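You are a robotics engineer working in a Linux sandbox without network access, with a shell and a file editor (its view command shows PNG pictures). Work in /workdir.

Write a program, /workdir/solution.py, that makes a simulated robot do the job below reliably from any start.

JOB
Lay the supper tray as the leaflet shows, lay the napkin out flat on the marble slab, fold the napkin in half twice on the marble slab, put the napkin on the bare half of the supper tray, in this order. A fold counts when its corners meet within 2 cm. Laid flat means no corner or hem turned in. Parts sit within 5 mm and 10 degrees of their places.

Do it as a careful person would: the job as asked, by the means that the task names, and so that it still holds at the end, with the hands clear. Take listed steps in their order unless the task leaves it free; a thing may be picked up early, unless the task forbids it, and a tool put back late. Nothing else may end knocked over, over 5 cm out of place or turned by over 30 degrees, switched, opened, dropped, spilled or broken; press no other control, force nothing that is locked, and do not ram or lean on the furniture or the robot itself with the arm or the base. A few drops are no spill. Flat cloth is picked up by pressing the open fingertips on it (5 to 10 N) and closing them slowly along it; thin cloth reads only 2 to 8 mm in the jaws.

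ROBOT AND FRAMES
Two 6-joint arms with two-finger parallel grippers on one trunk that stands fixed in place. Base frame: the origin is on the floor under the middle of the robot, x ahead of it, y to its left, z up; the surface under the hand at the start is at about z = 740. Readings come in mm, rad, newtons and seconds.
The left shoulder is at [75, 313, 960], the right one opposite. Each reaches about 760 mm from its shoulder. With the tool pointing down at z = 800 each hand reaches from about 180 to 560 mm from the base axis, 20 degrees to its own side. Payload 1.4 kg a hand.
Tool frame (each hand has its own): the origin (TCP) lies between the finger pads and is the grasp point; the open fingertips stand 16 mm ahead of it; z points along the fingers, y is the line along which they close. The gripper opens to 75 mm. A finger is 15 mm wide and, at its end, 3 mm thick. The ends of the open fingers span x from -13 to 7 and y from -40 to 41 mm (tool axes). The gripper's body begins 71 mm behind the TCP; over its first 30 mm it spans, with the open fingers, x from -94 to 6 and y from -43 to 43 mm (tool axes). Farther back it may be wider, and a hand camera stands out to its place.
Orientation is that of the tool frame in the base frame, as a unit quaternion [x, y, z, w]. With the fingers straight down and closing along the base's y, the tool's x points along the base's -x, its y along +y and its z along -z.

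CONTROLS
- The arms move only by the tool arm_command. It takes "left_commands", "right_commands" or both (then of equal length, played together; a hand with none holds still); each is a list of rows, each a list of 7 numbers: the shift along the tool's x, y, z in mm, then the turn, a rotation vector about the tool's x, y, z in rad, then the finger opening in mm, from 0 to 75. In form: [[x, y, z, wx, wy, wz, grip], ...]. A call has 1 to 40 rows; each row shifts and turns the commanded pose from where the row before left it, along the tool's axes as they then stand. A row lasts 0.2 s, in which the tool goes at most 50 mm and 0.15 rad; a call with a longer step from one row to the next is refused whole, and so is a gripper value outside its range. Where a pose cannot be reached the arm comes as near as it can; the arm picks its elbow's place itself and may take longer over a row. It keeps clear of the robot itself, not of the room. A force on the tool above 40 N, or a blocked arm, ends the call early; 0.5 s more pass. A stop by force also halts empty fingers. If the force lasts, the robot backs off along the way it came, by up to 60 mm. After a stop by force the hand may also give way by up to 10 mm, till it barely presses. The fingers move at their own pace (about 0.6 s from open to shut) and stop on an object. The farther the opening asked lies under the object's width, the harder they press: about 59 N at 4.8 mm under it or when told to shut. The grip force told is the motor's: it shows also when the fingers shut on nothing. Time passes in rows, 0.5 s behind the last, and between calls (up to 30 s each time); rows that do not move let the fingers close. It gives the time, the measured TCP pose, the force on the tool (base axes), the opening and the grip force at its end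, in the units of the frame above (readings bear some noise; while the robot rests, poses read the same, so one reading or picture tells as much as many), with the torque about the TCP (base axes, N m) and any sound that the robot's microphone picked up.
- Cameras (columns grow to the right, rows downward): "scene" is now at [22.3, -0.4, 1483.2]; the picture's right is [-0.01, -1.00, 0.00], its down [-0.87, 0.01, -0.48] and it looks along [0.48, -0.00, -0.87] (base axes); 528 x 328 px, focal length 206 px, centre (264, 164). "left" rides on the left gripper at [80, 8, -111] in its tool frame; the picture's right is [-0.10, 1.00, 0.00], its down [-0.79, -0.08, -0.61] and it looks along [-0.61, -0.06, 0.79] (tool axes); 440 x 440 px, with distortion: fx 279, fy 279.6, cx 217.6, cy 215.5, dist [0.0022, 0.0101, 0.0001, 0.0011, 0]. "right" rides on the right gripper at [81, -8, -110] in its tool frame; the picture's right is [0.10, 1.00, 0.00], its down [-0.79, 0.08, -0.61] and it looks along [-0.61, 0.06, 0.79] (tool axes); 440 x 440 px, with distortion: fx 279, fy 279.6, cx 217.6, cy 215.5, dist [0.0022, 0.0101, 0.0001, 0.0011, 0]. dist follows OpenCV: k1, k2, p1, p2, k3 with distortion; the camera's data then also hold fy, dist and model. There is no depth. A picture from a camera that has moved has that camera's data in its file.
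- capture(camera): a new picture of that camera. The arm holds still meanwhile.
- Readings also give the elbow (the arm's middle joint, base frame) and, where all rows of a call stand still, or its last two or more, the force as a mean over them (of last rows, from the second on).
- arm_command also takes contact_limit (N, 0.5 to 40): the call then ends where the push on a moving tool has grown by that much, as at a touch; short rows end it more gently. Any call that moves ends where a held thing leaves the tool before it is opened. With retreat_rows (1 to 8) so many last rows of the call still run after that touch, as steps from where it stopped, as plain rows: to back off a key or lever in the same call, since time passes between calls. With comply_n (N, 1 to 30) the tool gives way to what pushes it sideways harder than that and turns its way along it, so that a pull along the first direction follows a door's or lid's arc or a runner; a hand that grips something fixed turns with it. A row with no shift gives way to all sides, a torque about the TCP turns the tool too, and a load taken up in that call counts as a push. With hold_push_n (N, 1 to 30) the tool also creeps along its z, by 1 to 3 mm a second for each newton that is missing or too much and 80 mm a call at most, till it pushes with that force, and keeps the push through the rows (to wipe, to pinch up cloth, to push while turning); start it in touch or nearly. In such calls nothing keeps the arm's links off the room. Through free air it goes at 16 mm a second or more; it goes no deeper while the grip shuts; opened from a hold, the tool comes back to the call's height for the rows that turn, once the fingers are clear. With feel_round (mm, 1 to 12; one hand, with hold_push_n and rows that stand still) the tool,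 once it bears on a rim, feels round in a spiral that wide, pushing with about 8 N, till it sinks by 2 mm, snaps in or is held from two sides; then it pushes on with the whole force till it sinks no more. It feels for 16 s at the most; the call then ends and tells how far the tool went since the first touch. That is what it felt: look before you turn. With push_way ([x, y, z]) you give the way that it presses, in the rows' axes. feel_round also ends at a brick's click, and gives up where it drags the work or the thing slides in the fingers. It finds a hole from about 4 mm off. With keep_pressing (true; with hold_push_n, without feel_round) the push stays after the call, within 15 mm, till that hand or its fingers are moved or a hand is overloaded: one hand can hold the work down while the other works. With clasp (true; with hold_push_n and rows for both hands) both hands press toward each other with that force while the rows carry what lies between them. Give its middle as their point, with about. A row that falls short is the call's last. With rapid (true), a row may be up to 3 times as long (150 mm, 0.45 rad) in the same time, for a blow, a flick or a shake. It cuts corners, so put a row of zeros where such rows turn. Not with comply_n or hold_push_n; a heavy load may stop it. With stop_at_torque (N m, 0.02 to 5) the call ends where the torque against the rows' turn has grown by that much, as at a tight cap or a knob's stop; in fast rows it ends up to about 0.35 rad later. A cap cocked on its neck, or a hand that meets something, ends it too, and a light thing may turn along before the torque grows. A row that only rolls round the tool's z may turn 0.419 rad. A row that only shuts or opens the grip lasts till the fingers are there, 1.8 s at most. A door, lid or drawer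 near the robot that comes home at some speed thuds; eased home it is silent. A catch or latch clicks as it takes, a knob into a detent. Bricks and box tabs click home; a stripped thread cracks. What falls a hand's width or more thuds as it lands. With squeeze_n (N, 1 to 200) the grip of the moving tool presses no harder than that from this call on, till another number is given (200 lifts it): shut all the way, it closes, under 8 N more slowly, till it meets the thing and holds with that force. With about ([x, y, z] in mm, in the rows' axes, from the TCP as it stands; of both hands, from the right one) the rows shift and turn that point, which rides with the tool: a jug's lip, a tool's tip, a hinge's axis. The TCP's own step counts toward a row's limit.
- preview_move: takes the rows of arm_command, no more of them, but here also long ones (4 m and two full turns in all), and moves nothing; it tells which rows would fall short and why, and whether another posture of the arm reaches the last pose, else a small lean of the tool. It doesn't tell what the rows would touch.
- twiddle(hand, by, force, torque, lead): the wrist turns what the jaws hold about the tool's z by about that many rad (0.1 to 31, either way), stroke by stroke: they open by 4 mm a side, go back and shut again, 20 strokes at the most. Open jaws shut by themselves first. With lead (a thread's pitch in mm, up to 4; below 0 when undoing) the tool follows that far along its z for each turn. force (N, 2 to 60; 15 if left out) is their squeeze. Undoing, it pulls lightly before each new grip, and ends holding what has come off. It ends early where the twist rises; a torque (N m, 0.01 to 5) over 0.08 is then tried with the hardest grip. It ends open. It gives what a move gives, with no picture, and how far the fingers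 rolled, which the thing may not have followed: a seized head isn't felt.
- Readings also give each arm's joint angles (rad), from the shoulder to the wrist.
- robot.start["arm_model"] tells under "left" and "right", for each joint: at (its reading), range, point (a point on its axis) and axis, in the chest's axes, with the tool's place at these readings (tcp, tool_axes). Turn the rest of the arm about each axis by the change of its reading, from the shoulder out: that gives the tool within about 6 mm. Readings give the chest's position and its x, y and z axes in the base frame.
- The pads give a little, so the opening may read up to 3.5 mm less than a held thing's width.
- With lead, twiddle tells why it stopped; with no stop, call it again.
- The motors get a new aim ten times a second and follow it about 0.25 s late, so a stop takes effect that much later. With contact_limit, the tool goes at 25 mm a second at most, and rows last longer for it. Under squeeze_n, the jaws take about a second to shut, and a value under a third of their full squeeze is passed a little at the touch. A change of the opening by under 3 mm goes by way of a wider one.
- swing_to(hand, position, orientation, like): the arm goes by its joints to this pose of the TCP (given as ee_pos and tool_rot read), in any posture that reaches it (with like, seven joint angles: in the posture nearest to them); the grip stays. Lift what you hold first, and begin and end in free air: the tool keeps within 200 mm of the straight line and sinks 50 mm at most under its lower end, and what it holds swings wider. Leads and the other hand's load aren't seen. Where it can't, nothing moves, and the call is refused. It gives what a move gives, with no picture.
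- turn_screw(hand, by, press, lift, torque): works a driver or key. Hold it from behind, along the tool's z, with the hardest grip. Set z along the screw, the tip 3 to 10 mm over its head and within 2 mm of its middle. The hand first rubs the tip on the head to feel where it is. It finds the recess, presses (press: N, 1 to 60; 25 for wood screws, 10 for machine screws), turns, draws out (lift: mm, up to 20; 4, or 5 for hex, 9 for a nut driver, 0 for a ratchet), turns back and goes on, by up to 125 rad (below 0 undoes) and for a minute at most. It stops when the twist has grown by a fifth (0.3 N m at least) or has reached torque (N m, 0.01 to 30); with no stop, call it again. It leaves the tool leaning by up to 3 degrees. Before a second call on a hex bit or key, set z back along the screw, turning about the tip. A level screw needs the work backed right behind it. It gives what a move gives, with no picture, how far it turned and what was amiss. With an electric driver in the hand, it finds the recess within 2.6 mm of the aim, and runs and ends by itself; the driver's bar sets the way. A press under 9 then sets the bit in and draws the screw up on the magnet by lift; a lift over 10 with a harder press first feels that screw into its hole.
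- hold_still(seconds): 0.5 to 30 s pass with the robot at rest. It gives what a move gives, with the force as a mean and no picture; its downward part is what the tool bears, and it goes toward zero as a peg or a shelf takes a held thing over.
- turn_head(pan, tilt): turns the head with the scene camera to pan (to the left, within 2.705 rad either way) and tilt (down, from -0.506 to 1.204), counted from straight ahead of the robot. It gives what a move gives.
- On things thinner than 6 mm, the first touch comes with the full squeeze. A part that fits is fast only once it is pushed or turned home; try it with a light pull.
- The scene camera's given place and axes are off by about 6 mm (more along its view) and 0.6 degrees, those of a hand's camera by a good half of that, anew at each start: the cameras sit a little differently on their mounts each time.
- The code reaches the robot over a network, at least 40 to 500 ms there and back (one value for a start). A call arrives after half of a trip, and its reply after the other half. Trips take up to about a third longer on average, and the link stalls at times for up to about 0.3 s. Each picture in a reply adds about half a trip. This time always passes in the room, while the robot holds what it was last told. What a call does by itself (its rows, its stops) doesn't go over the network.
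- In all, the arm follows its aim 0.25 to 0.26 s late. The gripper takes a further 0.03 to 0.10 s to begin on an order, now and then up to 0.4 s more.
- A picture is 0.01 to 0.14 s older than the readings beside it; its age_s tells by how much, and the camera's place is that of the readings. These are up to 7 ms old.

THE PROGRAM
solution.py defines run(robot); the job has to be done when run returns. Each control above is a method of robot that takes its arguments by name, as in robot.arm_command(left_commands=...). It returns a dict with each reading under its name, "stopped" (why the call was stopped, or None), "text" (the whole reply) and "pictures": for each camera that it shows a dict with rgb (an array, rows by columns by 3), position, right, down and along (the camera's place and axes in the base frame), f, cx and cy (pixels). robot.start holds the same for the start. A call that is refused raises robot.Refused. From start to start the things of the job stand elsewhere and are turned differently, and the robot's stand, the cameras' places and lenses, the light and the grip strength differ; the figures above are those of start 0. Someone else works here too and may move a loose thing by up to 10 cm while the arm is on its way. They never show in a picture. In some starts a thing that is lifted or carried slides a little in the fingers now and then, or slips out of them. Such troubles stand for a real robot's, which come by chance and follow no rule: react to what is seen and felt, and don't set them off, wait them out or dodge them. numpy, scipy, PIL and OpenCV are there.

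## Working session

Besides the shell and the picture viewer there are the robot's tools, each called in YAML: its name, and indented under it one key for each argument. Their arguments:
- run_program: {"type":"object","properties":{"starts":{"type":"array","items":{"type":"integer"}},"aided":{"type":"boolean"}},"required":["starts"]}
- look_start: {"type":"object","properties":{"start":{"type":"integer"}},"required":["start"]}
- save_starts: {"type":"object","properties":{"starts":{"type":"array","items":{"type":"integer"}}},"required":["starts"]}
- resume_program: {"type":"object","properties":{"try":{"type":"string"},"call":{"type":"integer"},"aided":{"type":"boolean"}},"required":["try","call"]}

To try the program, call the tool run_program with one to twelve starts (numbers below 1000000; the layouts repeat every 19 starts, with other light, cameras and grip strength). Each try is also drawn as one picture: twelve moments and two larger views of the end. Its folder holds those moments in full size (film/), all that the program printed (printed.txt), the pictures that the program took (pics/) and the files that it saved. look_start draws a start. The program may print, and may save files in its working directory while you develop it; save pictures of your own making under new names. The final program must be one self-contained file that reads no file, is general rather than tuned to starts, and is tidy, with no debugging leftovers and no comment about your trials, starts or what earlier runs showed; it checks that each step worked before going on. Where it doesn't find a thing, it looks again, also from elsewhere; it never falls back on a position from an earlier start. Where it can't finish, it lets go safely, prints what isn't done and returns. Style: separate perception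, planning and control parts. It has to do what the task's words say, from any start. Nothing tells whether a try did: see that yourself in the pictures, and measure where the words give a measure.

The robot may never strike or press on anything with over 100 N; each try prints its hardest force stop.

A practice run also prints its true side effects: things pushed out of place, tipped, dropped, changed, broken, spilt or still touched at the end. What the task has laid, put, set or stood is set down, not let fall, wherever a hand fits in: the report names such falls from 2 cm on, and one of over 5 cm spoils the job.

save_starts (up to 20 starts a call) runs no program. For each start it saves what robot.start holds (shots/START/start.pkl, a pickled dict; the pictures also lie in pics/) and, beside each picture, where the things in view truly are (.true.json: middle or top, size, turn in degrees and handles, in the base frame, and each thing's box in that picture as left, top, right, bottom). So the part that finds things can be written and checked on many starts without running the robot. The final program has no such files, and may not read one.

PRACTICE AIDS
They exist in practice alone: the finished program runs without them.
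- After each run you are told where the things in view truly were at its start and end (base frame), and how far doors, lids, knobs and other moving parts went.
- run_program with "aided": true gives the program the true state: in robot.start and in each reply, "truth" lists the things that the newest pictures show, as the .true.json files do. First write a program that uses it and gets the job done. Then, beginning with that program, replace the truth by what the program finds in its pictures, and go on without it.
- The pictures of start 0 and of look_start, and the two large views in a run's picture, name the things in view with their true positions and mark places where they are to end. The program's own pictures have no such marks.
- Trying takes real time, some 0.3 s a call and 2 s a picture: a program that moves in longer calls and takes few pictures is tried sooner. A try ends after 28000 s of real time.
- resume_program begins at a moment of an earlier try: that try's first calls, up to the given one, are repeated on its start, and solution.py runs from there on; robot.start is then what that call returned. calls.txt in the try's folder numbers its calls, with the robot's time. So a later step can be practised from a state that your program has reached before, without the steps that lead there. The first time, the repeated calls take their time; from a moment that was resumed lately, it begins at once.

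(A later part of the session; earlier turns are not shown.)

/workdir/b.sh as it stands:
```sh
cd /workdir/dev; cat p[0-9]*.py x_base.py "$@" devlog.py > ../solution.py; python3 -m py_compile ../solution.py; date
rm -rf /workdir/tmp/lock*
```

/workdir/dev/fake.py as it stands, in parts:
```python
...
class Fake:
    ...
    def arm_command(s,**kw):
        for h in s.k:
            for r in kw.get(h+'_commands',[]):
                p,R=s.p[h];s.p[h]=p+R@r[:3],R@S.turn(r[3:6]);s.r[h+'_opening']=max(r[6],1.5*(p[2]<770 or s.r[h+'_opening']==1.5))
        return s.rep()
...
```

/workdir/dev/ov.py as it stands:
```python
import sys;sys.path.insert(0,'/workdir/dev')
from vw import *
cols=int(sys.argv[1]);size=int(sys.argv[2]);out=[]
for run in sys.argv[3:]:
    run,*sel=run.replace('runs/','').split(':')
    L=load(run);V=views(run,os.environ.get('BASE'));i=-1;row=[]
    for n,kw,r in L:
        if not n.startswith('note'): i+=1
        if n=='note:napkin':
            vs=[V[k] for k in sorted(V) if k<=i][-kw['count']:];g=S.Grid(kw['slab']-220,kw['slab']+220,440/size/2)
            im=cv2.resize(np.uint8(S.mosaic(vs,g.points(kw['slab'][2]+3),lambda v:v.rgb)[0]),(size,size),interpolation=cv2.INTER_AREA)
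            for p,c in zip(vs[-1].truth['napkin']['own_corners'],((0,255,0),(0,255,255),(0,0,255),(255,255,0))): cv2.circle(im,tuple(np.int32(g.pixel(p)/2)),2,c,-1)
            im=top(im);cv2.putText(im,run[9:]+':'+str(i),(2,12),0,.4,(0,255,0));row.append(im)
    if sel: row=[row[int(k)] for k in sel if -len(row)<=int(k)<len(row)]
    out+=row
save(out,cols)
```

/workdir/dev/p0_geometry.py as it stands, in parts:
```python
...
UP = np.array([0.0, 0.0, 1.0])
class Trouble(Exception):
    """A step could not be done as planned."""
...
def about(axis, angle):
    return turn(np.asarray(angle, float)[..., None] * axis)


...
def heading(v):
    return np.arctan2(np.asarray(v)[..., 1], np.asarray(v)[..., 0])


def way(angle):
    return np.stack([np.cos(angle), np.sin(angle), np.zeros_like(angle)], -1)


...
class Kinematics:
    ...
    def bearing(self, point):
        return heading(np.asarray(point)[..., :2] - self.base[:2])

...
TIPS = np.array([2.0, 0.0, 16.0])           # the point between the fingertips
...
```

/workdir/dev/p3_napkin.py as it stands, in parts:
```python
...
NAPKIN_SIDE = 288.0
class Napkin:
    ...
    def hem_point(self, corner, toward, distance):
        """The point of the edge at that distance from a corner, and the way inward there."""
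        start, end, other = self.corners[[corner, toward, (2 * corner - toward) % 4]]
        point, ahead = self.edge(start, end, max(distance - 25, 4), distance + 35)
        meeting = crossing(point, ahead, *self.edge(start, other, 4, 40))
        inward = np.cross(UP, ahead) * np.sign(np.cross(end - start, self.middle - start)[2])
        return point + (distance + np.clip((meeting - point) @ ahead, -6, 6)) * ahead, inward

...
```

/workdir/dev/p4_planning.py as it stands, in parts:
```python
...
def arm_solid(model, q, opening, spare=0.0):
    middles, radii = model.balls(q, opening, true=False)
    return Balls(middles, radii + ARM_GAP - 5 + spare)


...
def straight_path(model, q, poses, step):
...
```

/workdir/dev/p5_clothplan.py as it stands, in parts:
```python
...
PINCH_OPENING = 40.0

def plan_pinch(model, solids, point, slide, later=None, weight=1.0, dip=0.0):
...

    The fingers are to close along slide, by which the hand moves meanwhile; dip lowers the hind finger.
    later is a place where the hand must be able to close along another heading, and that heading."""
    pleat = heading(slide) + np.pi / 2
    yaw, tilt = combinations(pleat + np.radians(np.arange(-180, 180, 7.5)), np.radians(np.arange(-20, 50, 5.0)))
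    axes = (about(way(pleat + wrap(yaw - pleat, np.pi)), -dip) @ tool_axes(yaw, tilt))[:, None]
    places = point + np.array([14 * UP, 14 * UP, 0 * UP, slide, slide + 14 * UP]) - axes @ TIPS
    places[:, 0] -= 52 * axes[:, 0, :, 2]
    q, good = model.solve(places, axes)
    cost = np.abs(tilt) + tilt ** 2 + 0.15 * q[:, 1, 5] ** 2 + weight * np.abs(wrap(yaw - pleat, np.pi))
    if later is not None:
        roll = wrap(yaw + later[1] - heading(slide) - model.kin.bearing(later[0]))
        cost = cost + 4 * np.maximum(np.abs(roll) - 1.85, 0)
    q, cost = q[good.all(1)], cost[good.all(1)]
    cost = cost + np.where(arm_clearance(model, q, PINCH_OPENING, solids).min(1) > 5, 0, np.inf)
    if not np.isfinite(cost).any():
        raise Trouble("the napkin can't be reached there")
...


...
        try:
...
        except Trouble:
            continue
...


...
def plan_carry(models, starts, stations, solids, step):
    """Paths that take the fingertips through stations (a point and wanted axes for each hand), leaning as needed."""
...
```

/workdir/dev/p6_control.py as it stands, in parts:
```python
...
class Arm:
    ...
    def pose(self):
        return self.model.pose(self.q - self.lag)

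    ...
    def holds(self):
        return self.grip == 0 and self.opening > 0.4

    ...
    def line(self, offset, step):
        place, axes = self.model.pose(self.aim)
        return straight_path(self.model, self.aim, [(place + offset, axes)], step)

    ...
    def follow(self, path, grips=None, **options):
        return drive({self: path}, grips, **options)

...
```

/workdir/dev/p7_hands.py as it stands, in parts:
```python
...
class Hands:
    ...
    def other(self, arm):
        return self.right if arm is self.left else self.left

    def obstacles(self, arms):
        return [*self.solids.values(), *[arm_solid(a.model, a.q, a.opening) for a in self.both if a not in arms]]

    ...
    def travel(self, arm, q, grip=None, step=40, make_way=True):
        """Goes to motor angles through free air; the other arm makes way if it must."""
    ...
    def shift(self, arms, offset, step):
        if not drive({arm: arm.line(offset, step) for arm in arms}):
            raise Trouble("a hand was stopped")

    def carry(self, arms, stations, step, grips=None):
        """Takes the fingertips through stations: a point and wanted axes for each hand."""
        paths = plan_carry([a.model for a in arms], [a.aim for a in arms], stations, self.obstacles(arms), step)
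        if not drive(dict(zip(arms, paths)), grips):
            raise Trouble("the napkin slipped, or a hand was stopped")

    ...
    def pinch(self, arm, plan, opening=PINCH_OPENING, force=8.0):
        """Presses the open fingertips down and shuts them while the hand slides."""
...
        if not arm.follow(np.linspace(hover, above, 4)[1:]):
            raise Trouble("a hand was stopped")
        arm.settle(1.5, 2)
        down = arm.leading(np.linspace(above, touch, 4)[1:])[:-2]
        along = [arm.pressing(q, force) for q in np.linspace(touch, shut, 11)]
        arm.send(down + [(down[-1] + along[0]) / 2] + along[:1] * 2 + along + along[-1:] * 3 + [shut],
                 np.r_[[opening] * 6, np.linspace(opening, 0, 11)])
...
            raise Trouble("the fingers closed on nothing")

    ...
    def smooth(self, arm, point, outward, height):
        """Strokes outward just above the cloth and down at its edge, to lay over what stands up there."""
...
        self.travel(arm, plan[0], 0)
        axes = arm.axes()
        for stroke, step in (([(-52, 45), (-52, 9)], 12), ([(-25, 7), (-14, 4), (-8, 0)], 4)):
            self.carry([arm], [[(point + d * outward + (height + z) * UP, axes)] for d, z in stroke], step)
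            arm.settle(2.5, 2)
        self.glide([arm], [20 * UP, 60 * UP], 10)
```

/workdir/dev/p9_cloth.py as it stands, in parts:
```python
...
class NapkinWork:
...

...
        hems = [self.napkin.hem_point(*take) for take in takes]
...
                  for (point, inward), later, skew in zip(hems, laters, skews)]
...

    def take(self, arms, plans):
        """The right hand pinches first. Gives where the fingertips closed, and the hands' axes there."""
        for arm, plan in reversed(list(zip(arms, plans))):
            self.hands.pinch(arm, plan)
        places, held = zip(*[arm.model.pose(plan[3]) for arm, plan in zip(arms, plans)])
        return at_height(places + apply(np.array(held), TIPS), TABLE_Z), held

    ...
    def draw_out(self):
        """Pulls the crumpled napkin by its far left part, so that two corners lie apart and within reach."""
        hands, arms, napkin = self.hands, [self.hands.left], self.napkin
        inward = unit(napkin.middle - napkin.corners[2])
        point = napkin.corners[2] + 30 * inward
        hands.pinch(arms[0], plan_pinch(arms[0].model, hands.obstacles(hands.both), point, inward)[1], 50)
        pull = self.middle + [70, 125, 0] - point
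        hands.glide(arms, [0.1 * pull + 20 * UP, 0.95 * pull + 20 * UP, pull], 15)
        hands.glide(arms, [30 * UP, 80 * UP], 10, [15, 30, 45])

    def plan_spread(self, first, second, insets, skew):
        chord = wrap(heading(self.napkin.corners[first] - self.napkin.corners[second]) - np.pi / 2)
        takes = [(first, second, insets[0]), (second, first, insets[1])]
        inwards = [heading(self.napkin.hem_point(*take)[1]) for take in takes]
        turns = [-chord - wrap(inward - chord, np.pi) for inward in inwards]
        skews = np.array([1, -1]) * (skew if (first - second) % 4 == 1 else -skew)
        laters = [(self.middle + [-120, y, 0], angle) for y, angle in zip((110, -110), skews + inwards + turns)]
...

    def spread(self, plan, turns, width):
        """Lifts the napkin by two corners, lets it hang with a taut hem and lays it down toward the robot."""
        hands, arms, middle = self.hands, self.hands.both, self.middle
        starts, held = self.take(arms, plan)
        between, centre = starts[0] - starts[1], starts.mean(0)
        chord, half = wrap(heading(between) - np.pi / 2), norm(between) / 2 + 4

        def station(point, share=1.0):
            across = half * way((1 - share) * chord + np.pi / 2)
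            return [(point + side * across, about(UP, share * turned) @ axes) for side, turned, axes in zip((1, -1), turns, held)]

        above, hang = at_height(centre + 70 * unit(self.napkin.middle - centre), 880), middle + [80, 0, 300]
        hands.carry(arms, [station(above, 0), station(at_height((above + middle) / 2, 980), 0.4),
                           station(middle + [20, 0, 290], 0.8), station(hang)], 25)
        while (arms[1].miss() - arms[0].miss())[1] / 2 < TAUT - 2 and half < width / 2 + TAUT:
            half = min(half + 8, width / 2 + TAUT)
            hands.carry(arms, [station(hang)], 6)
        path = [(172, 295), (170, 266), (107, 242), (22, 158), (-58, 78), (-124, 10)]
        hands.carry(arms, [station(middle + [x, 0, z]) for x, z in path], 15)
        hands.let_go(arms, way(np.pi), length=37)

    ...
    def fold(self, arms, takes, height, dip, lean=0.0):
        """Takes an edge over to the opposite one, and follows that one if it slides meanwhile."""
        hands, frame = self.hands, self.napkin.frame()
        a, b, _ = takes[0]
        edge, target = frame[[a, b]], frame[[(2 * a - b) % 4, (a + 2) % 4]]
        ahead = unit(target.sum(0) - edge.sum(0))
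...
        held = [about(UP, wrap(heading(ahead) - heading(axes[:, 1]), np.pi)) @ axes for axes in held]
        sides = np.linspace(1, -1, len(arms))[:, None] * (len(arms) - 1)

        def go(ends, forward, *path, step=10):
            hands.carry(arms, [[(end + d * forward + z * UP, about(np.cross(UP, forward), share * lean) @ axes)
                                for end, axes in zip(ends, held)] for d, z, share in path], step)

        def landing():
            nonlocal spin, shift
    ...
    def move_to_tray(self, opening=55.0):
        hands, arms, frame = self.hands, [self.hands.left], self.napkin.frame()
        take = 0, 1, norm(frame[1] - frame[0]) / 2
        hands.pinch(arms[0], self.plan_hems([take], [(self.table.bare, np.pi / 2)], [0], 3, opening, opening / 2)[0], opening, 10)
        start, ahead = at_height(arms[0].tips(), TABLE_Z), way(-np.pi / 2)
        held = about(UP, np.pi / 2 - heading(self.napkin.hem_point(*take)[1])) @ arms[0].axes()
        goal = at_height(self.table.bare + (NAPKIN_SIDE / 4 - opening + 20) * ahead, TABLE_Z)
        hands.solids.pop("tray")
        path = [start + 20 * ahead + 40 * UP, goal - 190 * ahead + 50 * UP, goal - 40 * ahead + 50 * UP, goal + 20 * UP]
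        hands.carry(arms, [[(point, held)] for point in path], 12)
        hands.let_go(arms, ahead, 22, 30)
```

```bash
cd /workdir && python3 - <<'E'
import sys;sys.path.insert(0,'dev');from ed import *
f='p5_clothplan.py'
sub(f,'"""Motor angles (hovering, just above, touching, shut) to pinch at a point.','"""The cost and the motor angles (hovering, just above, touching, shut, lifted) of the best way to pinch at a point.')
sub(f,"q[good.all(1), :4], cost","q[good.all(1)], cost")
sub(f,"    return q[cost.argmin()]\n",'''    return cost.min(), q[cost.argmin()]


def plan_two_pinches(models, wishes, solids):
    """The right hand pinches first, and leans away as far as the left one needs."""
    left, right = models
    first, choices = plan_pinch(right, solids, *wishes[1])[1], []
    place, axes = right.pose(first[-1])
    for lean in (0, 0.25, 0.5, 0.75):
        try:
            station = place + axes @ TIPS, about(way(right.kin.bearing(place) - np.pi / 2), lean) @ axes
            leaning = plan_carry([right], [first[-1]], [[station]], solids, 50)[0][-1]
            cost, second = plan_pinch(left, [*solids, arm_solid(right, leaning, 0, 14)], *wishes[0])
            choices.append((cost + 0.7 * lean, [second, np.array([*first[:-1], leaning])]))
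        except Trouble:
            continue
    if not choices:
        raise Trouble("the two hands can't reach the napkin together")
    return min(choices, key=lambda choice: choice[0])[1]
''')
sub(f,"def plan_pinch(model, point, slide, solids, later","def plan_pinch(model, solids, point, slide, later")
f='p7_hands.py'
sub(f,", grips=None, avoid=()):",", grips=None):");sub(f,"[*self.obstacles(arms), *avoid]","self.obstacles(arms)")
cut(f,"        (hover, above, touch, shut), other","        if not arm.follow(np.l",'''        hover, above, touch, shut, lifted = plan
        self.travel(arm, hover, opening, make_way=not self.other(arm).holds())
''')
sub(f,"""        self.shift([arm], 12 * UP, 6)
        if not arm.holds():""","""        rise = arm.line(12 * UP, 6)
        if not arm.follow(rise + straight_path(arm.model, rise[-1], [arm.model.pose(lifted)], 12)) or not arm.holds():""")
sub(f,"""plan = plan_pinch(arm.model, point + 8 * UP, -50 * outward, self.obstacles([arm]))""","""_, plan = plan_pinch(arm.model, self.obstacles([arm]), point + 8 * UP, -50 * outward)""")
f='p9_cloth.py'
cut(f,"    def plan_hem(","    def take(",'''    def plan_hems(self, takes, laters, skews=(0, 0), dip=0.5, opening=PINCH_OPENING, slide=13.0):
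        """Pinches for the left hand or for both. A take is a corner, its neighbour, and the distance from the corner."""
        hems = [self.napkin.hem_point(*take) for take in takes]
        wishes = [(point + (opening / 2 - 10) * inward, slide * about(UP, skew) @ inward, later, 3, dip / opening)
                  for (point, inward), later, skew in zip(hems, laters, skews)]
        models, solids = [arm.model for arm in self.hands.both], self.hands.obstacles(self.hands.both)
        return plan_two_pinches(models, wishes, solids) if takes[1:] else [plan_pinch(models[0], solids, *wishes[0])[1]]

''')
sub(f,"arm.model.pose(plan[-1]) for","arm.model.pose(plan[3]) for")
sub(f,"plan_pinch(arms[0].model, point, inward, hands.obstacles(hands.both)), 50)","plan_pinch(arms[0].model, hands.obstacles(hands.both), point, inward)[1], 50)")
cut(f,"        plans = [self.plan_hem(","    def spread(",'''        laters = [(self.middle + [-120, y, 0], angle) for y, angle in zip((110, -110), skews + inwards + turns)]
        return self.plan_hems(takes, laters, skews), turns, NAPKIN_SIDE - sum(insets)

''')
cut(f,"        starts, held = self.take(arms, [self.plan_hem(","        held = [about","        starts, held = self.take(arms, self.plan_hems(takes, [(end, heading(ahead)) for end in target], dip=dip))\n")
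sub(f,"self.plan_hem(arms[0], take, (self.table.bare, np.pi / 2), 0, 3, opening, opening / 2)","self.plan_hems([take], [(self.table.bare, np.pi / 2)], [0], 3, opening, opening / 2)[0]")
sub('fake.py',"s.r[h+'_opening']=max(r[6],1.5)","s.r[h+'_opening']=max(r[6],1.5*(p[2]<770 or s.r[h+'_opening']==1.5))")
E
sh b.sh x_cloth.py; (OMP_NUM_THREADS=1 python3 dev/fake.py 2 8 9 10 2>&1 | cut -c1-420); rm -rf tmp/lock*
```

```text
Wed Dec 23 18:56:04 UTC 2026
real time 18 cpu 18
2 ['48 l (np.float64(1.5), -38, 0', '61 r (np.float64(1.5), 98, 39', '67 l (np.float64(1.5), 88, -4', '96 r (np.float64(1.5), 37, 23', '102 l (np.float64(1.5), 8, 5', '127 r (np.float64(1.5), 90, 5', '133 l (np.float64(1.5), 89, -4', '171 l (np.float64(1.5), 0, 0', '209 l (np.float64(1.5), 0, 0'] 

real time 17 cpu 34
8 ['48 l (np.float64(1.5), -38, 0', '61 r (np.float64(1.5), 114, 12', '67 l (np.float64(1.5), -91, 10', '96 r (np.float64(1.5), -3, 0', '102 l (np.float64(1.5), -28, 25', '127 r (np.float64(1.5), 89, 11', '133 l (np.float64(1.5), -90, 0', '169 l (np.float64(1.5), 0, 15', '207 l (np.float64(1.5), 0, 0'] 

real time 17 cpu 51
9 ['48 l (np.float64(1.5), -38, 0', '61 r (np.float64(1.5), 113, 37', '67 l (np.float64(1.5), 88, 0', '96 r (np.float64(1.5), 3, 2', '102 l (np.float64(1.5), -21, 25', '127 r (np.float64(1.5), 89, 12', '133 l (np.float64(1.5), 90, -4', '169 l (np.float64(1.5), 0, 20', '207 l (np.float64(1.5), 0, 0'] 

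real time 17 cpu 68
10 ['48 l (np.float64(1.5), -38, 0', '61 r (np.float64(1.5), 120, 12', '67 l (np.float64(1.5), 88, -19', '96 r (np.float64(1.5), -4, 0', '102 l (np.float64(1.5), -21, 15', '127 r (np.float64(1.5), 90, 0', '133 l (np.float64(1.5), 90, -14', '169 l (np.float64(1.5), 0, 0', '207 l (np.float64(1.5), 0, 0'] 
```

run_program:
  starts: [2,3,21,7,8,10,13,14,17,29,32,36]
  aided: true

```text
start 2: the program ran to its end; ended at 513 s after 234 calls; force stops 0; side effects: none; picture: runs/027_start2/film.png
truly, at the start (base frame, mm): pudding cup middle [500.0, 589.0, 767.0], turned 71.0 degrees; cream bottle middle [296.0, 707.0, 790.0], turned -2.0 degrees; cinnamon shaker middle [398.0, 712.0, 769.0], turned -132.0 degrees; pudding spoon middle [220.0, 666.0, 765.0], turned -108.0 degrees; napkin middle [332.0, 313.0, 758.0], its own corners [[353.0, 391.0, 741.0], [363.0, 266.0, 741.0], [297.0, 211.0, 741.0], [220.0, 359.0, 741.0]], 32% lying open; marble slab top [365.0, 330.0, 740.0], turned -90.0 degrees; bare half of the supper tray top [286.0, 0.0, 748.0], turned -90.0 degrees; supper tray middle [350.0, 0.0, 752.0], turned -90.0 degrees; serving board middle [309.0, 633.0, 750.0], turned -108.0 degrees
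truly, at the end (base frame, mm): cream bottle middle [296.0, 707.0, 790.0], turned -2.0 degrees; cinnamon shaker middle [398.0, 712.0, 769.0], turned -132.0 degrees; napkin middle [302.0, -10.0, 755.0], its own corners [[353.0, 62.0, 749.0], [324.0, 30.0, 785.0], [358.0, 65.0, 754.0], [338.0, 42.0, 751.0]], 20% lying open; marble slab top [365.0, 330.0, 740.0], turned -90.0 degrees; bare half of the supper tray top [286.0, 0.0, 748.0], turned -90.0 degrees; left lid clip middle [385.0, -510.0, 833.0], turned to 70.0 degrees (shut 0.0, open 70.0); daisy pitcher middle [425.0, -398.0, 800.0], turned -90.0 degrees; coaster middle [275.0, -395.0, 743.0], turned -90.0 degrees; supper tray middle [350.0, 0.0, 752.0], turned -90.0 degrees; little crock middle [385.0, -620.0, 811.0], turned -90.0 degrees; little cooker dial middle [283.0, -620.0, 777.0], turned to 0.0 degrees (shut 0.0, open 180.0); little slow cooker middle [357.0, -620.0, 788.0], turned -90.0 degrees; right lid clip middle [385.0, -730.0, 833.0], turned to 70.0 degrees (shut 0.0, open 70.0)
truly, parts that move: left lid clip turns from 0 (shut) to 70 (open) degrees: 70 at the start, 70 to 70 on the way, 70 at the end; little cooker dial turns from 0 (shut) to 180 (open) degrees: 0 at the start, 0 to 0 on the way, 0 at the end; right lid clip turns from 0 (shut) to 70 (open) degrees: 70 at the start, 70 to 70 on the way, 70 at the end
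real time 1026 cpu 27

start 3: the program ran to its end; ended at 471 s after 213 calls; force stops 0; side effects: none; picture: runs/027_start3/film.png
truly, at the start (base frame, mm): pudding cup middle [571.0, 608.0, 767.0], turned 56.0 degrees; cream bottle middle [408.0, 746.0, 759.0], turned -171.0 degrees; cinnamon shaker middle [337.0, 726.0, 755.0], turned 12.0 degrees; pudding spoon middle [305.0, 595.0, 765.0], turned -79.0 degrees; napkin middle [382.0, 313.0, 758.0], its own corners [[403.0, 391.0, 741.0], [413.0, 266.0, 741.0], [347.0, 211.0, 741.0], [270.0, 359.0, 741.0]], 32% lying open; marble slab top [415.0, 330.0, 740.0], turned -90.0 degrees; bare half of the supper tray top [336.0, 0.0, 748.0], turned -90.0 degrees; supper tray middle [400.0, 0.0, 752.0], turned -90.0 degrees; serving board middle [399.0, 609.0, 750.0], turned -79.0 degrees
truly, at the end (base frame, mm): pudding cup middle [571.0, 608.0, 767.0], turned 56.0 degrees; cream bottle middle [408.0, 746.0, 759.0], turned -171.0 degrees; cinnamon shaker middle [337.0, 726.0, 755.0], turned 12.0 degrees; pudding spoon middle [305.0, 595.0, 765.0], turned -79.0 degrees; napkin middle [325.0, 5.0, 757.0], its own corners [[358.0, 102.0, 755.0], [392.0, 84.0, 749.0], [356.0, 112.0, 763.0], [396.0, 5.0, 749.0]], 30% lying open; marble slab top [415.0, 330.0, 740.0], turned -90.0 degrees; bare half of the supper tray top [336.0, 0.0, 748.0], turned -90.0 degrees; left lid clip middle [435.0, -510.0, 833.0], turned to 70.0 degrees (shut 0.0, open 70.0); coaster middle [325.0, -395.0, 743.0], turned -90.0 degrees; daisy pitcher middle [475.0, -398.0, 800.0], turned -90.0 degrees; supper tray middle [400.0, 0.0, 752.0], turned -90.0 degrees; little cooker dial middle [333.0, -620.0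, 777.0], turned to 0.0 degrees (shut 0.0, open 180.0); little crock middle [435.0, -620.0, 811.0], turned -90.0 degrees; little slow cooker middle [407.0, -620.0, 788.0], turned -90.0 degrees; right lid clip middle [435.0, -730.0, 833.0], turned to 70.0 degrees (shut 0.0, open 70.0)
truly, parts that move: left lid clip turns from 0 (shut) to 70 (open) degrees: 70 at the start, 70 to 70 on the way, 70 at the end; right lid clip turns from 0 (shut) to 70 (open) degrees: 70 at the start, 70 to 70 on the way, 70 at the end; little cooker dial turns from 0 (shut) to 180 (open) degrees: 0 at the start, 0 to 0 on the way, 0 at the end
real time 871 cpu 24

start 21: the program ran to its end; ended at 523 s after 235 calls; force stops 0; side effects: none; picture: runs/027_start21/film.png
truly, at the start (base frame, mm): pudding cup middle [499.0, 589.0, 767.0], turned 72.0 degrees; cream bottle middle [296.0, 707.0, 790.0], turned -2.0 degrees; cinnamon shaker middle [398.0, 713.0, 769.0], turned -132.0 degrees; pudding spoon middle [219.0, 666.0, 765.0], turned -108.0 degrees; napkin middle [332.0, 313.0, 758.0], its own corners [[353.0, 391.0, 741.0], [363.0, 266.0, 741.0], [296.0, 211.0, 741.0], [219.0, 359.0, 741.0]], 32% lying open; marble slab top [365.0, 330.0, 740.0], turned -90.0 degrees; bare half of the supper tray top [286.0, 0.0, 748.0], turned -90.0 degrees; supper tray middle [350.0, 0.0, 752.0], turned -90.0 degrees; serving board middle [309.0, 633.0, 750.0], turned -108.0 degrees
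truly, at the end (base frame, mm): cream bottle middle [296.0, 707.0, 790.0], turned -2.0 degrees; cinnamon shaker middle [398.0, 713.0, 769.0], turned -132.0 degrees; napkin middle [297.0, -3.0, 754.0], its own corners [[347.0, 81.0, 749.0], [345.0, 65.0, 767.0], [349.0, 76.0, 757.0], [322.0, 69.0, 757.0]], 24% lying open; marble slab top [365.0, 330.0, 740.0], turned -90.0 degrees; bare half of the supper tray top [286.0, 0.0, 748.0], turned -90.0 degrees; left lid clip middle [385.0, -510.0, 833.0], turned to 70.0 degrees (shut 0.0, open 70.0); daisy pitcher middle [425.0, -398.0, 800.0], turned -90.0 degrees; coaster middle [275.0, -395.0, 743.0], turned -90.0 degrees; supper tray middle [350.0, 0.0, 752.0], turned -90.0 degrees; little crock middle [385.0, -620.0, 811.0], turned -90.0 degrees; little cooker dial middle [283.0, -620.0, 777.0], turned to 0.0 degrees (shut 0.0, open 180.0); little slow cooker middle [357.0, -620.0, 788.0], turned -90.0 degrees; right lid clip middle [385.0, -730.0, 833.0], turned to 70.0 degrees (shut 0.0, open 70.0)
truly, parts that move: left lid clip turns from 0 (shut) to 70 (open) degrees: 70 at the start, 70 to 70 on the way, 70 at the end; little cooker dial turns from 0 (shut) to 180 (open) degrees: 0 at the start, 0 to 0 on the way, 0 at the end; right lid clip turns from 0 (shut) to 70 (open) degrees: 70 at the start, 70 to 70 on the way, 70 at the end
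real time 1042 cpu 26

start 7: the program ran to its end; ended at 550 s after 235 calls; force stops 0; side effects: none; picture: runs/027_start7/film.png
truly, at the start (base frame, mm): pudding cup middle [439.0, 498.0, 777.0], turned -133.0 degrees; cream bottle middle [298.0, 679.0, 780.0], turned -99.0 degrees; cinnamon shaker middle [463.0, 596.0, 779.0], turned 175.0 degrees; pudding spoon middle [234.0, 567.0, 765.0], turned -92.0 degrees; napkin middle [332.0, 263.0, 758.0], its own corners [[353.0, 341.0, 741.0], [363.0, 216.0, 741.0], [296.0, 161.0, 741.0], [219.0, 309.0, 741.0]], 32% lying open; marble slab top [365.0, 280.0, 740.0], turned -90.0 degrees; bare half of the supper tray top [286.0, -50.0, 748.0], turned -90.0 degrees; supper tray middle [350.0, -50.0, 752.0], turned -90.0 degrees; serving board middle [328.0, 559.0, 750.0], turned -92.0 degrees
truly, at the end (base frame, mm): pudding cup middle [491.0, 653.0, 768.0], turned -73.0 degrees; napkin middle [281.0, -27.0, 755.0], its own corners [[327.0, 74.0, 766.0], [382.0, -73.0, 754.0], [288.0, 57.0, 767.0], [322.0, 57.0, 768.0]], 32% lying open; marble slab top [365.0, 280.0, 740.0], turned -90.0 degrees; bare half of the supper tray top [286.0, -50.0, 748.0], turned -90.0 degrees; daisy pitcher middle [425.0, -448.0, 800.0], turned -90.0 degrees; left lid clip middle [385.0, -560.0, 833.0], turned to 70.0 degrees (shut 0.0, open 70.0); coaster middle [275.0, -445.0, 743.0], turned -90.0 degrees; supper tray middle [350.0, -50.0, 752.0], turned -90.0 degrees; little crock middle [385.0, -670.0, 811.0], turned -90.0 degrees; little cooker dial middle [283.0, -670.0, 777.0], turned to 0.0 degrees (shut 0.0, open 180.0); little slow cooker middle [357.0, -670.0, 788.0], turned -90.0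 degrees
truly, parts that move: left lid clip turns from 0 (shut) to 70 (open) degrees: 70 at the start, 70 to 70 on the way, 70 at the end; little cooker dial turns from 0 (shut) to 180 (open) degrees: 0 at the start, 0 to 0 on the way, 0 at the end
real time 939 cpu 27

start 8: the program ran to its end; ended at 466 s after 205 calls; force stops 0; side effects: none; picture: runs/027_start8/film.png
truly, at the start (base frame, mm): pudding cup middle [359.0, 544.0, 767.0], turned 29.0 degrees; cinnamon shaker middle [448.0, 400.0, 779.0], turned -92.0 degrees; pudding spoon middle [258.0, 385.0, 765.0], turned -85.0 degrees; napkin middle [332.0, 113.0, 758.0], its own corners [[353.0, 191.0, 741.0], [363.0, 66.0, 741.0], [297.0, 11.0, 741.0], [220.0, 159.0, 741.0]], 32% lying open; bare half of the supper tray top [286.0, -200.0, 748.0], turned -90.0 degrees; supper tray middle [350.0, -200.0, 752.0], turned -90.0 degrees; serving board middle [352.0, 391.0, 750.0], turned -85.0 degrees
truly, at the end (base frame, mm): pudding cup middle [359.0, 544.0, 767.0], turned 29.0 degrees; cream bottle middle [171.0, 486.0, 780.0], turned -167.0 degrees; napkin middle [306.0, -201.0, 754.0], its own corners [[379.0, -123.0, 751.0], [341.0, -168.0, 749.0], [375.0, -160.0, 767.0], [365.0, -154.0, 767.0]], 26% lying open; marble slab top [365.0, 130.0, 740.0], turned -90.0 degrees; bare half of the supper tray top [286.0, -200.0, 748.0], turned -90.0 degrees; supper tray middle [350.0, -200.0, 752.0], turned -90.0 degrees; daisy pitcher middle [425.0, -598.0, 800.0], turned -90.0 degrees; coaster middle [275.0, -595.0, 743.0], turned -90.0 degrees; left lid clip middle [385.0, -710.0, 833.0], turned to 70.0 degrees (shut 0.0, open 70.0)
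truly, parts that move: left lid clip turns from 0 (shut) to 70 (open) degrees: 70 at the start, 70 to 70 on the way, 70 at the end
real time 771 cpu 23

start 10: the program ran to its end; ended at 544 s after 243 calls; force stops 0; side effects: none; picture: runs/027_start10/film.png
truly, at the start (base frame, mm): pudding cup middle [523.0, 489.0, 767.0], turned -138.0 degrees; cream bottle middle [343.0, 545.0, 790.0], turned 62.0 degrees; cinnamon shaker middle [371.0, 628.0, 769.0], turned -80.0 degrees; pudding spoon middle [264.0, 494.0, 765.0], turned -99.0 degrees; napkin middle [332.0, 213.0, 758.0], its own corners [[353.0, 291.0, 741.0], [363.0, 166.0, 741.0], [297.0, 111.0, 741.0], [220.0, 259.0, 741.0]], 32% lying open; marble slab top [365.0, 230.0, 740.0], turned -90.0 degrees; bare half of the supper tray top [286.0, -100.0, 748.0], turned -90.0 degrees; supper tray middle [350.0, -100.0, 752.0], turned -90.0 degrees; serving board middle [357.0, 475.0, 750.0], turned -99.0 degrees
truly, at the end (base frame, mm): pudding cup middle [523.0, 489.0, 767.0], turned -138.0 degrees; cream bottle middle [343.0, 545.0, 790.0], turned 62.0 degrees; cinnamon shaker middle [371.0, 628.0, 769.0], turned -80.0 degrees; pudding spoon middle [264.0, 494.0, 765.0], turned -99.0 degrees; napkin middle [304.0, -107.0, 754.0], its own corners [[371.0, -34.0, 749.0], [321.0, -83.0, 777.0], [382.0, -60.0, 751.0], [318.0, -41.0, 759.0]], 24% lying open; marble slab top [365.0, 230.0, 740.0], turned -90.0 degrees; bare half of the supper tray top [286.0, -100.0, 748.0], turned -90.0 degrees; daisy pitcher middle [425.0, -498.0, 800.0], turned -90.0 degrees; coaster middle [275.0, -495.0, 743.0], turned -90.0 degrees; supper tray middle [350.0, -100.0, 752.0],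 turned -90.0 degrees; left lid clip middle [385.0, -610.0, 833.0], turned to 70.0 degrees (shut 0.0, open 70.0); little crock middle [385.0, -720.0, 811.0], turned -90.0 degrees; little cooker dial middle [283.0, -720.0, 777.0], turned to 0.0 degrees (shut 0.0, open 180.0); little slow cooker middle [357.0, -720.0, 788.0], turned -90.0 degrees
truly, parts that move: left lid clip turns from 0 (shut) to 70 (open) degrees: 70 at the start, 70 to 70 on the way, 70 at the end; little cooker dial turns from 0 (shut) to 180 (open) degrees: 0 at the start, 0 to 0 on the way, 0 at the end
real time 1026 cpu 27

start 13: the program ran to its end; ended at 636 s after 278 calls; force stops 1, the hardest at 40 N; side effects: none; picture: runs/027_start13/film.png
truly, at the start (base frame, mm): pudding cup middle [396.0, 541.0, 777.0], turned 153.0 degrees; cream bottle middle [331.0, 447.0, 790.0], turned 67.0 degrees; cinnamon shaker middle [176.0, 541.0, 769.0], turned 83.0 degrees; pudding spoon middle [244.0, 503.0, 765.0], turned -87.0 degrees; napkin middle [332.0, 213.0, 758.0], its own corners [[353.0, 291.0, 741.0], [363.0, 166.0, 741.0], [297.0, 111.0, 741.0], [220.0, 259.0, 741.0]], 32% lying open; marble slab top [365.0, 230.0, 740.0], turned -90.0 degrees; bare half of the supper tray top [286.0, -100.0, 748.0], turned -90.0 degrees; supper tray middle [350.0, -100.0, 752.0], turned -90.0 degrees; serving board middle [339.0, 504.0, 750.0], turned -87.0 degrees; supper tray leaflet middle [689.0, 282.0, 873.0], turned -96.0 degrees
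truly, at the end (base frame, mm): pudding cup middle [396.0, 541.0, 777.0], turned 153.0 degrees; cream bottle middle [331.0, 447.0, 790.0], turned 67.0 degrees; cinnamon shaker middle [176.0, 541.0, 769.0], turned 83.0 degrees; pudding spoon middle [244.0, 503.0, 765.0], turned -87.0 degrees; napkin middle [291.0, -95.0, 753.0], its own corners [[351.0, -23.0, 749.0], [341.0, -45.0, 766.0], [355.0, -23.0, 762.0], [357.0, -29.0, 758.0]], 25% lying open; marble slab top [365.0, 230.0, 740.0], turned -90.0 degrees; bare half of the supper tray top [286.0, -100.0, 748.0], turned -90.0 degrees; daisy pitcher middle [425.0, -498.0, 800.0], turned -90.0 degrees; supper tray middle [350.0, -100.0, 752.0], turned -90.0 degrees; coaster middle [275.0, -495.0, 743.0], turned -90.0 degrees; left lid clip middle [385.0, -610.0, 833.0], turned to 70.0 degrees (shut 0.0, open 70.0); little crock middle [385.0, -720.0, 811.0], turned -90.0 degrees; little slow cooker middle [357.0, -720.0, 788.0], turned -90.0 degrees
truly, parts that move: left lid clip turns from 0 (shut) to 70 (open) degrees: 70 at the start, 70 to 70 on the way, 70 at the end
real time 1152 cpu 30

start 14: the program ran to its end; ended at 558 s after 243 calls; force stops 0; side effects: none; picture: runs/027_start14/film.png
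truly, at the start (base frame, mm): pudding cup middle [367.0, 590.0, 777.0], turned -175.0 degrees; cream bottle middle [495.0, 648.0, 759.0], turned 96.0 degrees; cinnamon shaker middle [503.0, 511.0, 769.0], turned -60.0 degrees; pudding spoon middle [217.0, 576.0, 765.0], turned -83.0 degrees; napkin middle [332.0, 263.0, 758.0], its own corners [[353.0, 341.0, 741.0], [363.0, 216.0, 741.0], [297.0, 161.0, 741.0], [220.0, 309.0, 741.0]], 32% lying open; marble slab top [365.0, 280.0, 740.0], turned -90.0 degrees; bare half of the supper tray top [286.0, -50.0, 748.0], turned -90.0 degrees; supper tray middle [350.0, -50.0, 752.0], turned -90.0 degrees; serving board middle [311.0, 584.0, 750.0], turned -83.0 degrees
truly, at the end (base frame, mm): cream bottle middle [495.0, 648.0, 759.0], turned 96.0 degrees; pudding spoon middle [217.0, 576.0, 765.0], turned -83.0 degrees; napkin middle [308.0, -45.0, 754.0], its own corners [[366.0, 28.0, 749.0], [359.0, 9.0, 776.0], [377.0, 27.0, 767.0], [378.0, 11.0, 765.0]], 24% lying open; marble slab top [365.0, 280.0, 740.0], turned -90.0 degrees; bare half of the supper tray top [286.0, -50.0, 748.0], turned -90.0 degrees; daisy pitcher middle [425.0, -448.0, 800.0], turned -90.0 degrees; left lid clip middle [385.0, -560.0, 833.0], turned to 70.0 degrees (shut 0.0, open 70.0); coaster middle [275.0, -445.0, 743.0], turned -90.0 degrees; supper tray middle [350.0, -50.0, 752.0], turned -90.0 degrees; little crock middle [385.0, -670.0, 811.0], turned -90.0 degrees; little cooker dial middle [283.0, -670.0, 777.0], turned to 0.0 degrees (shut 0.0, open 180.0); little slow cooker middle [357.0, -670.0, 788.0], turned -90.0 degrees
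truly, parts that move: left lid clip turns from 0 (shut) to 70 (open) degrees: 70 at the start, 70 to 70 on the way, 70 at the end; little cooker dial turns from 0 (shut) to 180 (open) degrees: 0 at the start, 0 to 0 on the way, 0 at the end
real time 971 cpu 28

start 17: the program ran to its end; ended at 359 s after 150 calls; force stops 0; side effects: none; picture: runs/027_start17/film.png
truly, at the start (base frame, mm): pudding cup middle [427.0, 599.0, 767.0], turned -156.0 degrees; cream bottle middle [531.0, 471.0, 790.0], turned 18.0 degrees; cinnamon shaker middle [311.0, 361.0, 769.0], turned -157.0 degrees; pudding spoon middle [311.0, 491.0, 765.0], turned -91.0 degrees; napkin middle [382.0, 163.0, 758.0], its own corners [[403.0, 241.0, 741.0], [413.0, 116.0, 741.0], [347.0, 61.0, 741.0], [270.0, 209.0, 741.0]], 32% lying open; marble slab top [415.0, 180.0, 740.0], turned -90.0 degrees; bare half of the supper tray top [336.0, -150.0, 748.0], turned -90.0 degrees; supper tray middle [400.0, -150.0, 752.0], turned -90.0 degrees; serving board middle [406.0, 486.0, 750.0], turned -91.0 degrees; supper tray leaflet middle [751.0, 83.0, 873.0], turned -85.0 degrees
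truly, at the end (base frame, mm): pudding cup middle [427.0, 599.0, 767.0], turned -156.0 degrees; cream bottle middle [531.0, 471.0, 790.0], turned 18.0 degrees; cinnamon shaker middle [313.0, 368.0, 769.0], turned -153.0 degrees; pudding spoon middle [311.0, 491.0, 765.0], turned -91.0 degrees; napkin middle [366.0, 144.0, 742.0], its own corners [[481.0, 302.0, 741.0], [521.0, 20.0, 741.0], [236.0, -13.0, 751.0], [303.0, 260.0, 749.0]], 86% lying open; marble slab top [415.0, 180.0, 740.0], turned -90.0 degrees; bare half of the supper tray top [336.0, -150.0, 748.0], turned -90.0 degrees; supper tray middle [400.0, -150.0, 752.0], turned -90.0 degrees; serving board middle [406.0, 486.0, 750.0], turned -91.0 degrees
truly, parts that move: left lid clip turns from 0 (shut) to 70 (open) degrees: 70 at the start, 70 to 70 on the way, 70 at the end
CRASH Trouble('the napkin slipped, or a hand was stopped')
real time 611 cpu 18

start 29: the program ran to its end; ended at 609 s after 253 calls; force stops 0; side effects: none; picture: runs/027_start29/film.png
truly, at the start (base frame, mm): pudding cup middle [522.0, 490.0, 767.0], turned -138.0 degrees; cream bottle middle [343.0, 545.0, 790.0], turned 62.0 degrees; cinnamon shaker middle [371.0, 628.0, 769.0], turned -80.0 degrees; pudding spoon middle [264.0, 494.0, 765.0], turned -99.0 degrees; napkin middle [332.0, 213.0, 758.0], its own corners [[353.0, 291.0, 741.0], [363.0, 166.0, 741.0], [297.0, 111.0, 741.0], [219.0, 259.0, 741.0]], 32% lying open; marble slab top [365.0, 230.0, 740.0], turned -90.0 degrees; bare half of the supper tray top [286.0, -100.0, 748.0], turned -90.0 degrees; supper tray middle [350.0, -100.0, 752.0], turned -90.0 degrees; serving board middle [357.0, 476.0, 750.0], turned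 -99.0 degrees
truly, at the end (base frame, mm): cream bottle middle [343.0, 545.0, 790.0], turned 62.0 degrees; cinnamon shaker middle [371.0, 628.0, 769.0], turned -80.0 degrees; pudding spoon middle [264.0, 494.0, 765.0], turned -99.0 degrees; napkin middle [305.0, -95.0, 751.0], its own corners [[369.0, -22.0, 749.0], [371.0, -35.0, 757.0], [372.0, -17.0, 753.0], [362.0, -25.0, 757.0]], 27% lying open; marble slab top [365.0, 230.0, 740.0], turned -90.0 degrees; bare half of the supper tray top [286.0, -100.0, 748.0], turned -90.0 degrees; daisy pitcher middle [425.0, -498.0, 800.0], turned -90.0 degrees; coaster middle [275.0, -495.0, 743.0], turned -90.0 degrees; left lid clip middle [385.0, -610.0, 833.0], turned to 70.0 degrees (shut 0.0, open 70.0); supper tray middle [350.0, -100.0, 752.0], turned -90.0 degrees; little crock middle [385.0, -720.0, 811.0], turned -90.0 degrees; little cooker dial middle [283.0, -720.0, 777.0], turned to 0.0 degrees (shut 0.0, open 180.0); little slow cooker middle [357.0, -720.0, 788.0], turned -90.0 degrees
truly, parts that move: left lid clip turns from 0 (shut) to 70 (open) degrees: 70 at the start, 70 to 70 on the way, 70 at the end; little cooker dial turns from 0 (shut) to 180 (open) degrees: 0 at the start, 0 to 0 on the way, 0 at the end
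real time 1112 cpu 28

start 32: the program ran to its end; ended at 596 s after 253 calls; force stops 0; side effects: none; picture: runs/027_start32/film.png
truly, at the start (base frame, mm): pudding cup middle [396.0, 541.0, 777.0], turned 153.0 degrees; cream bottle middle [331.0, 447.0, 790.0], turned 68.0 degrees; cinnamon shaker middle [176.0, 541.0, 769.0], turned 83.0 degrees; pudding spoon middle [244.0, 503.0, 765.0], turned -87.0 degrees; napkin middle [332.0, 213.0, 758.0], its own corners [[353.0, 291.0, 741.0], [363.0, 166.0, 741.0], [297.0, 111.0, 741.0], [219.0, 259.0, 741.0]], 32% lying open; marble slab top [365.0, 230.0, 740.0], turned -90.0 degrees; bare half of the supper tray top [286.0, -100.0, 748.0], turned -90.0 degrees; supper tray middle [350.0, -100.0, 752.0], turned -90.0 degrees; serving board middle [339.0, 504.0, 750.0], turned -87.0 degrees; supper tray leaflet middle [689.0, 282.0, 873.0], turned -96.0 degrees
truly, at the end (base frame, mm): pudding cup middle [396.0, 541.0, 777.0], turned 153.0 degrees; cream bottle middle [331.0, 447.0, 790.0], turned 68.0 degrees; cinnamon shaker middle [176.0, 541.0, 769.0], turned 83.0 degrees; pudding spoon middle [244.0, 503.0, 765.0], turned -87.0 degrees; napkin middle [276.0, -89.0, 755.0], its own corners [[304.0, 7.0, 762.0], [366.0, -139.0, 749.0], [314.0, 17.0, 764.0], [270.0, -43.0, 749.0]], 28% lying open; marble slab top [365.0, 230.0, 740.0], turned -90.0 degrees; bare half of the supper tray top [286.0, -100.0, 748.0], turned -90.0 degrees; daisy pitcher middle [425.0, -498.0, 800.0], turned -90.0 degrees; supper tray middle [350.0, -100.0, 752.0], turned -90.0 degrees; coaster middle [275.0, -495.0, 743.0], turned -90.0 degrees; left lid clip middle [385.0, -610.0, 833.0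], turned to 70.0 degrees (shut 0.0, open 70.0); little crock middle [385.0, -720.0, 811.0], turned -90.0 degrees; little slow cooker middle [357.0, -720.0, 788.0], turned -90.0 degrees
truly, parts that move: left lid clip turns from 0 (shut) to 70 (open) degrees: 70 at the start, 70 to 70 on the way, 70 at the end
real time 1030 cpu 29

start 36: the program ran to its end; ended at 548 s after 231 calls; force stops 0; side effects: none; picture: runs/027_start36/film.png
truly, at the start (base frame, mm): pudding cup middle [427.0, 599.0, 767.0], turned -156.0 degrees; cream bottle middle [532.0, 470.0, 790.0], turned 18.0 degrees; cinnamon shaker middle [311.0, 361.0, 769.0], turned -157.0 degrees; pudding spoon middle [311.0, 491.0, 765.0], turned -91.0 degrees; napkin middle [382.0, 163.0, 758.0], its own corners [[403.0, 241.0, 741.0], [413.0, 116.0, 741.0], [347.0, 61.0, 741.0], [270.0, 209.0, 741.0]], 32% lying open; bare half of the supper tray top [336.0, -150.0, 748.0], turned -90.0 degrees; serving board middle [406.0, 486.0, 750.0], turned -91.0 degrees; supper tray middle [400.0, -150.0, 752.0], turned -90.0 degrees
truly, at the end (base frame, mm): cream bottle middle [532.0, 470.0, 790.0], turned 18.0 degrees; cinnamon shaker middle [315.0, 367.0, 769.0], turned -162.0 degrees; pudding spoon middle [311.0, 491.0, 765.0], turned -91.0 degrees; napkin middle [336.0, -120.0, 756.0], its own corners [[398.0, -47.0, 757.0], [414.0, -185.0, 749.0], [379.0, -52.0, 772.0], [407.0, -75.0, 749.0]], 26% lying open; bare half of the supper tray top [336.0, -150.0, 748.0], turned -90.0 degrees; supper tray middle [400.0, -150.0, 752.0], turned -90.0 degrees; coaster middle [325.0, -545.0, 743.0], turned -90.0 degrees; daisy pitcher middle [475.0, -548.0, 800.0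], turned -90.0 degrees; left lid clip middle [435.0, -660.0, 833.0], turned to 70.0 degrees (shut 0.0, open 70.0); little crock middle [435.0, -770.0, 811.0], turned -90.0 degrees; little slow cooker middle [407.0, -770.0, 788.0], turned -90.0 degrees
truly, parts that move: left lid clip turns from 0 (shut) to 70 (open) degrees: 70 at the start, 70 to 70 on the way, 70 at the end
real time 1039 cpu 27
```

```bash
cd /workdir; for r in 2 3 21 7 8 10 13 14 17 29 32 36; do echo $r $(grep variant runs/027_start$r/out.txt) $(grep LOOK runs/027_start$r/out.txt | awk '{print $(NF-1)}') $(grep -o "pinch . ([^)]*)" runs/027_start$r/out.txt | sed 's/pinch //;s/ //g' | tail -n +2); grep "^[0-9]* TROUB" runs/027_start$r/out.txt; done;  python3 dev/ov.py 12 160 027_start{2,3,21,7,8,10,13,14,29,32,36}:2:3:-5:-4:-3:-1 027_start17:2:3:4
```

```text
2 37 variant 1 0.32 0.42 0.76 0.84 0.84 0.4 0.21 0.21 0.2 r(2.0,106,38) l(2.1,93,-14) r(1.8,-24,-11) l(2.1,9,0) r(2.0,60,6) l(2.0,26,0) r(2.4,92,5) l(2.2,74,-5) l(2.2,1,0) l(2.7,11,0)
3 37 variant 0 0.32 0.42 0.91 0.95 0.49 0.32 0.32 0.3 r(2.0,102,38) l(2.0,88,-14) r(2.0,-14,-3) l(1.6,37,4) r(2.0,90,29) l(1.6,-64,-19) l(1.6,9,0) l(2.0,-18,0)
21 37 variant 5 0.32 0.44 0.76 0.81 0.94 0.5 0.26 0.26 0.24 r(1.9,110,38) l(1.9,77,-9) r(1.6,-17,-3) l(2.6,40,-15) r(1.6,-19,-8) l(1.6,26,-10) r(1.9,104,0) l(1.6,77,-4) l(2.9,13,0) l(3.2,6,0)
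7 37 variant 7 0.32 0.43 0.64 0.89 0.97 0.5 0.32 0.32 0.32 r(1.9,107,33) l(2.0,81,-15) r(1.6,-1,7) l(3.1,29,-5) r(1.6,-12,-2) l(2.2,51,-10) r(2.0,102,4) l(1.8,74,-19) l(1.9,15,0) l(1.8,-11,0)
8 37 variant 11 0.32 0.39 0.85 0.94 0.47 0.24 0.24 0.26 r(2.1,96,23) l(1.9,-106,35) r(1.9,-25,0) l(1.9,-98,24) r(1.9,99,15) l(2.1,63,-10) l(2.3,-6,0) l(2.5,-1,0)
10 37 variant 6 0.32 0.41 0.91 0.83 0.86 0.4 0.22 0.22 0.24 r(1.9,104,25) l(2.2,93,-14) r(1.6,-33,0) l(1.6,40,10) r(1.6,-36,-11) l(2.2,-140,4) r(1.9,62,0) l(1.9,94,-14) l(2.2,6,0) l(10.9,11,0)
13 37 variant 3 0.32 0.41 0.92 0.93 0.92 0.97 0.49 0.25 0.26 0.25 r(1.8,115,19) l(1.9,87,-14) r(1.8,-9,7) r(1.6,26,5) l(2.1,-111,30) r(1.6,2,-3) l(1.8,25,0) r(1.8,91,28) l(1.9,-79,-14) l(7.2,13,0) l(3.8,5,0)
105 TROUBLE the fingers closed on nothing
14 37 variant 9 0.32 0.43 0.7 0.85 0.84 0.46 0.23 0.23 0.24 r(2.0,108,25) l(2.0,85,-20) r(2.3,-19,-4) l(2.9,32,0) r(1.7,-22,-13) l(2.0,48,-20) r(2.0,78,0) l(2.0,91,-9) l(2.6,4,0) l(2.6,3,0)
17 37 variant 8 0.32 0.43 0.7 0.85 0.86 r(1.9,117,11) l(1.9,100,-20) r(1.5,-12,0) l(2.7,-137,0) r(1.5,0,-6) l(1.9,-126,0)
147 TROUBLE an arm was stopped on its way
29 37 variant 2 0.32 0.4 0.4 0.79 0.74 0.95 0.49 0.26 0.27 0.27 r(2.0,113,20) l(2.0,102,-19) r(1.7,0,-4) l(3.1,-129,15) r(2.0,-6,-12) l(1.7,38,0) r(1.7,90,11) l(1.7,81,-9) l(2.8,5,0) l(9.5,-3,0)
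61 TROUBLE the fingers closed on nothing
32 37 variant 10 0.32 0.45 0.45 0.83 0.86 0.87 0.47 0.29 0.29 0.28 r(1.6,119,15) l(1.8,92,-19) r(1.6,-25,2) l(1.9,-8,10) r(1.9,-26,-13) l(2.0,-138,4) r(2.1,84,0) l(2.0,93,-14) l(7.9,-12,0) l(3.6,-28,0)
61 TROUBLE the fingers closed on nothing
36 37 variant 4 0.32 0.42 0.72 0.86 0.87 0.42 0.26 0.26 0.26 r(1.7,113,14) l(2.0,97,-19) r(1.9,14,8) l(2.2,-3,9) r(1.9,5,-10) l(2.0,-127,14) r(2.2,90,0) l(2.4,-84,5) l(2.0,1,4) l(2.6,-6,0)
```

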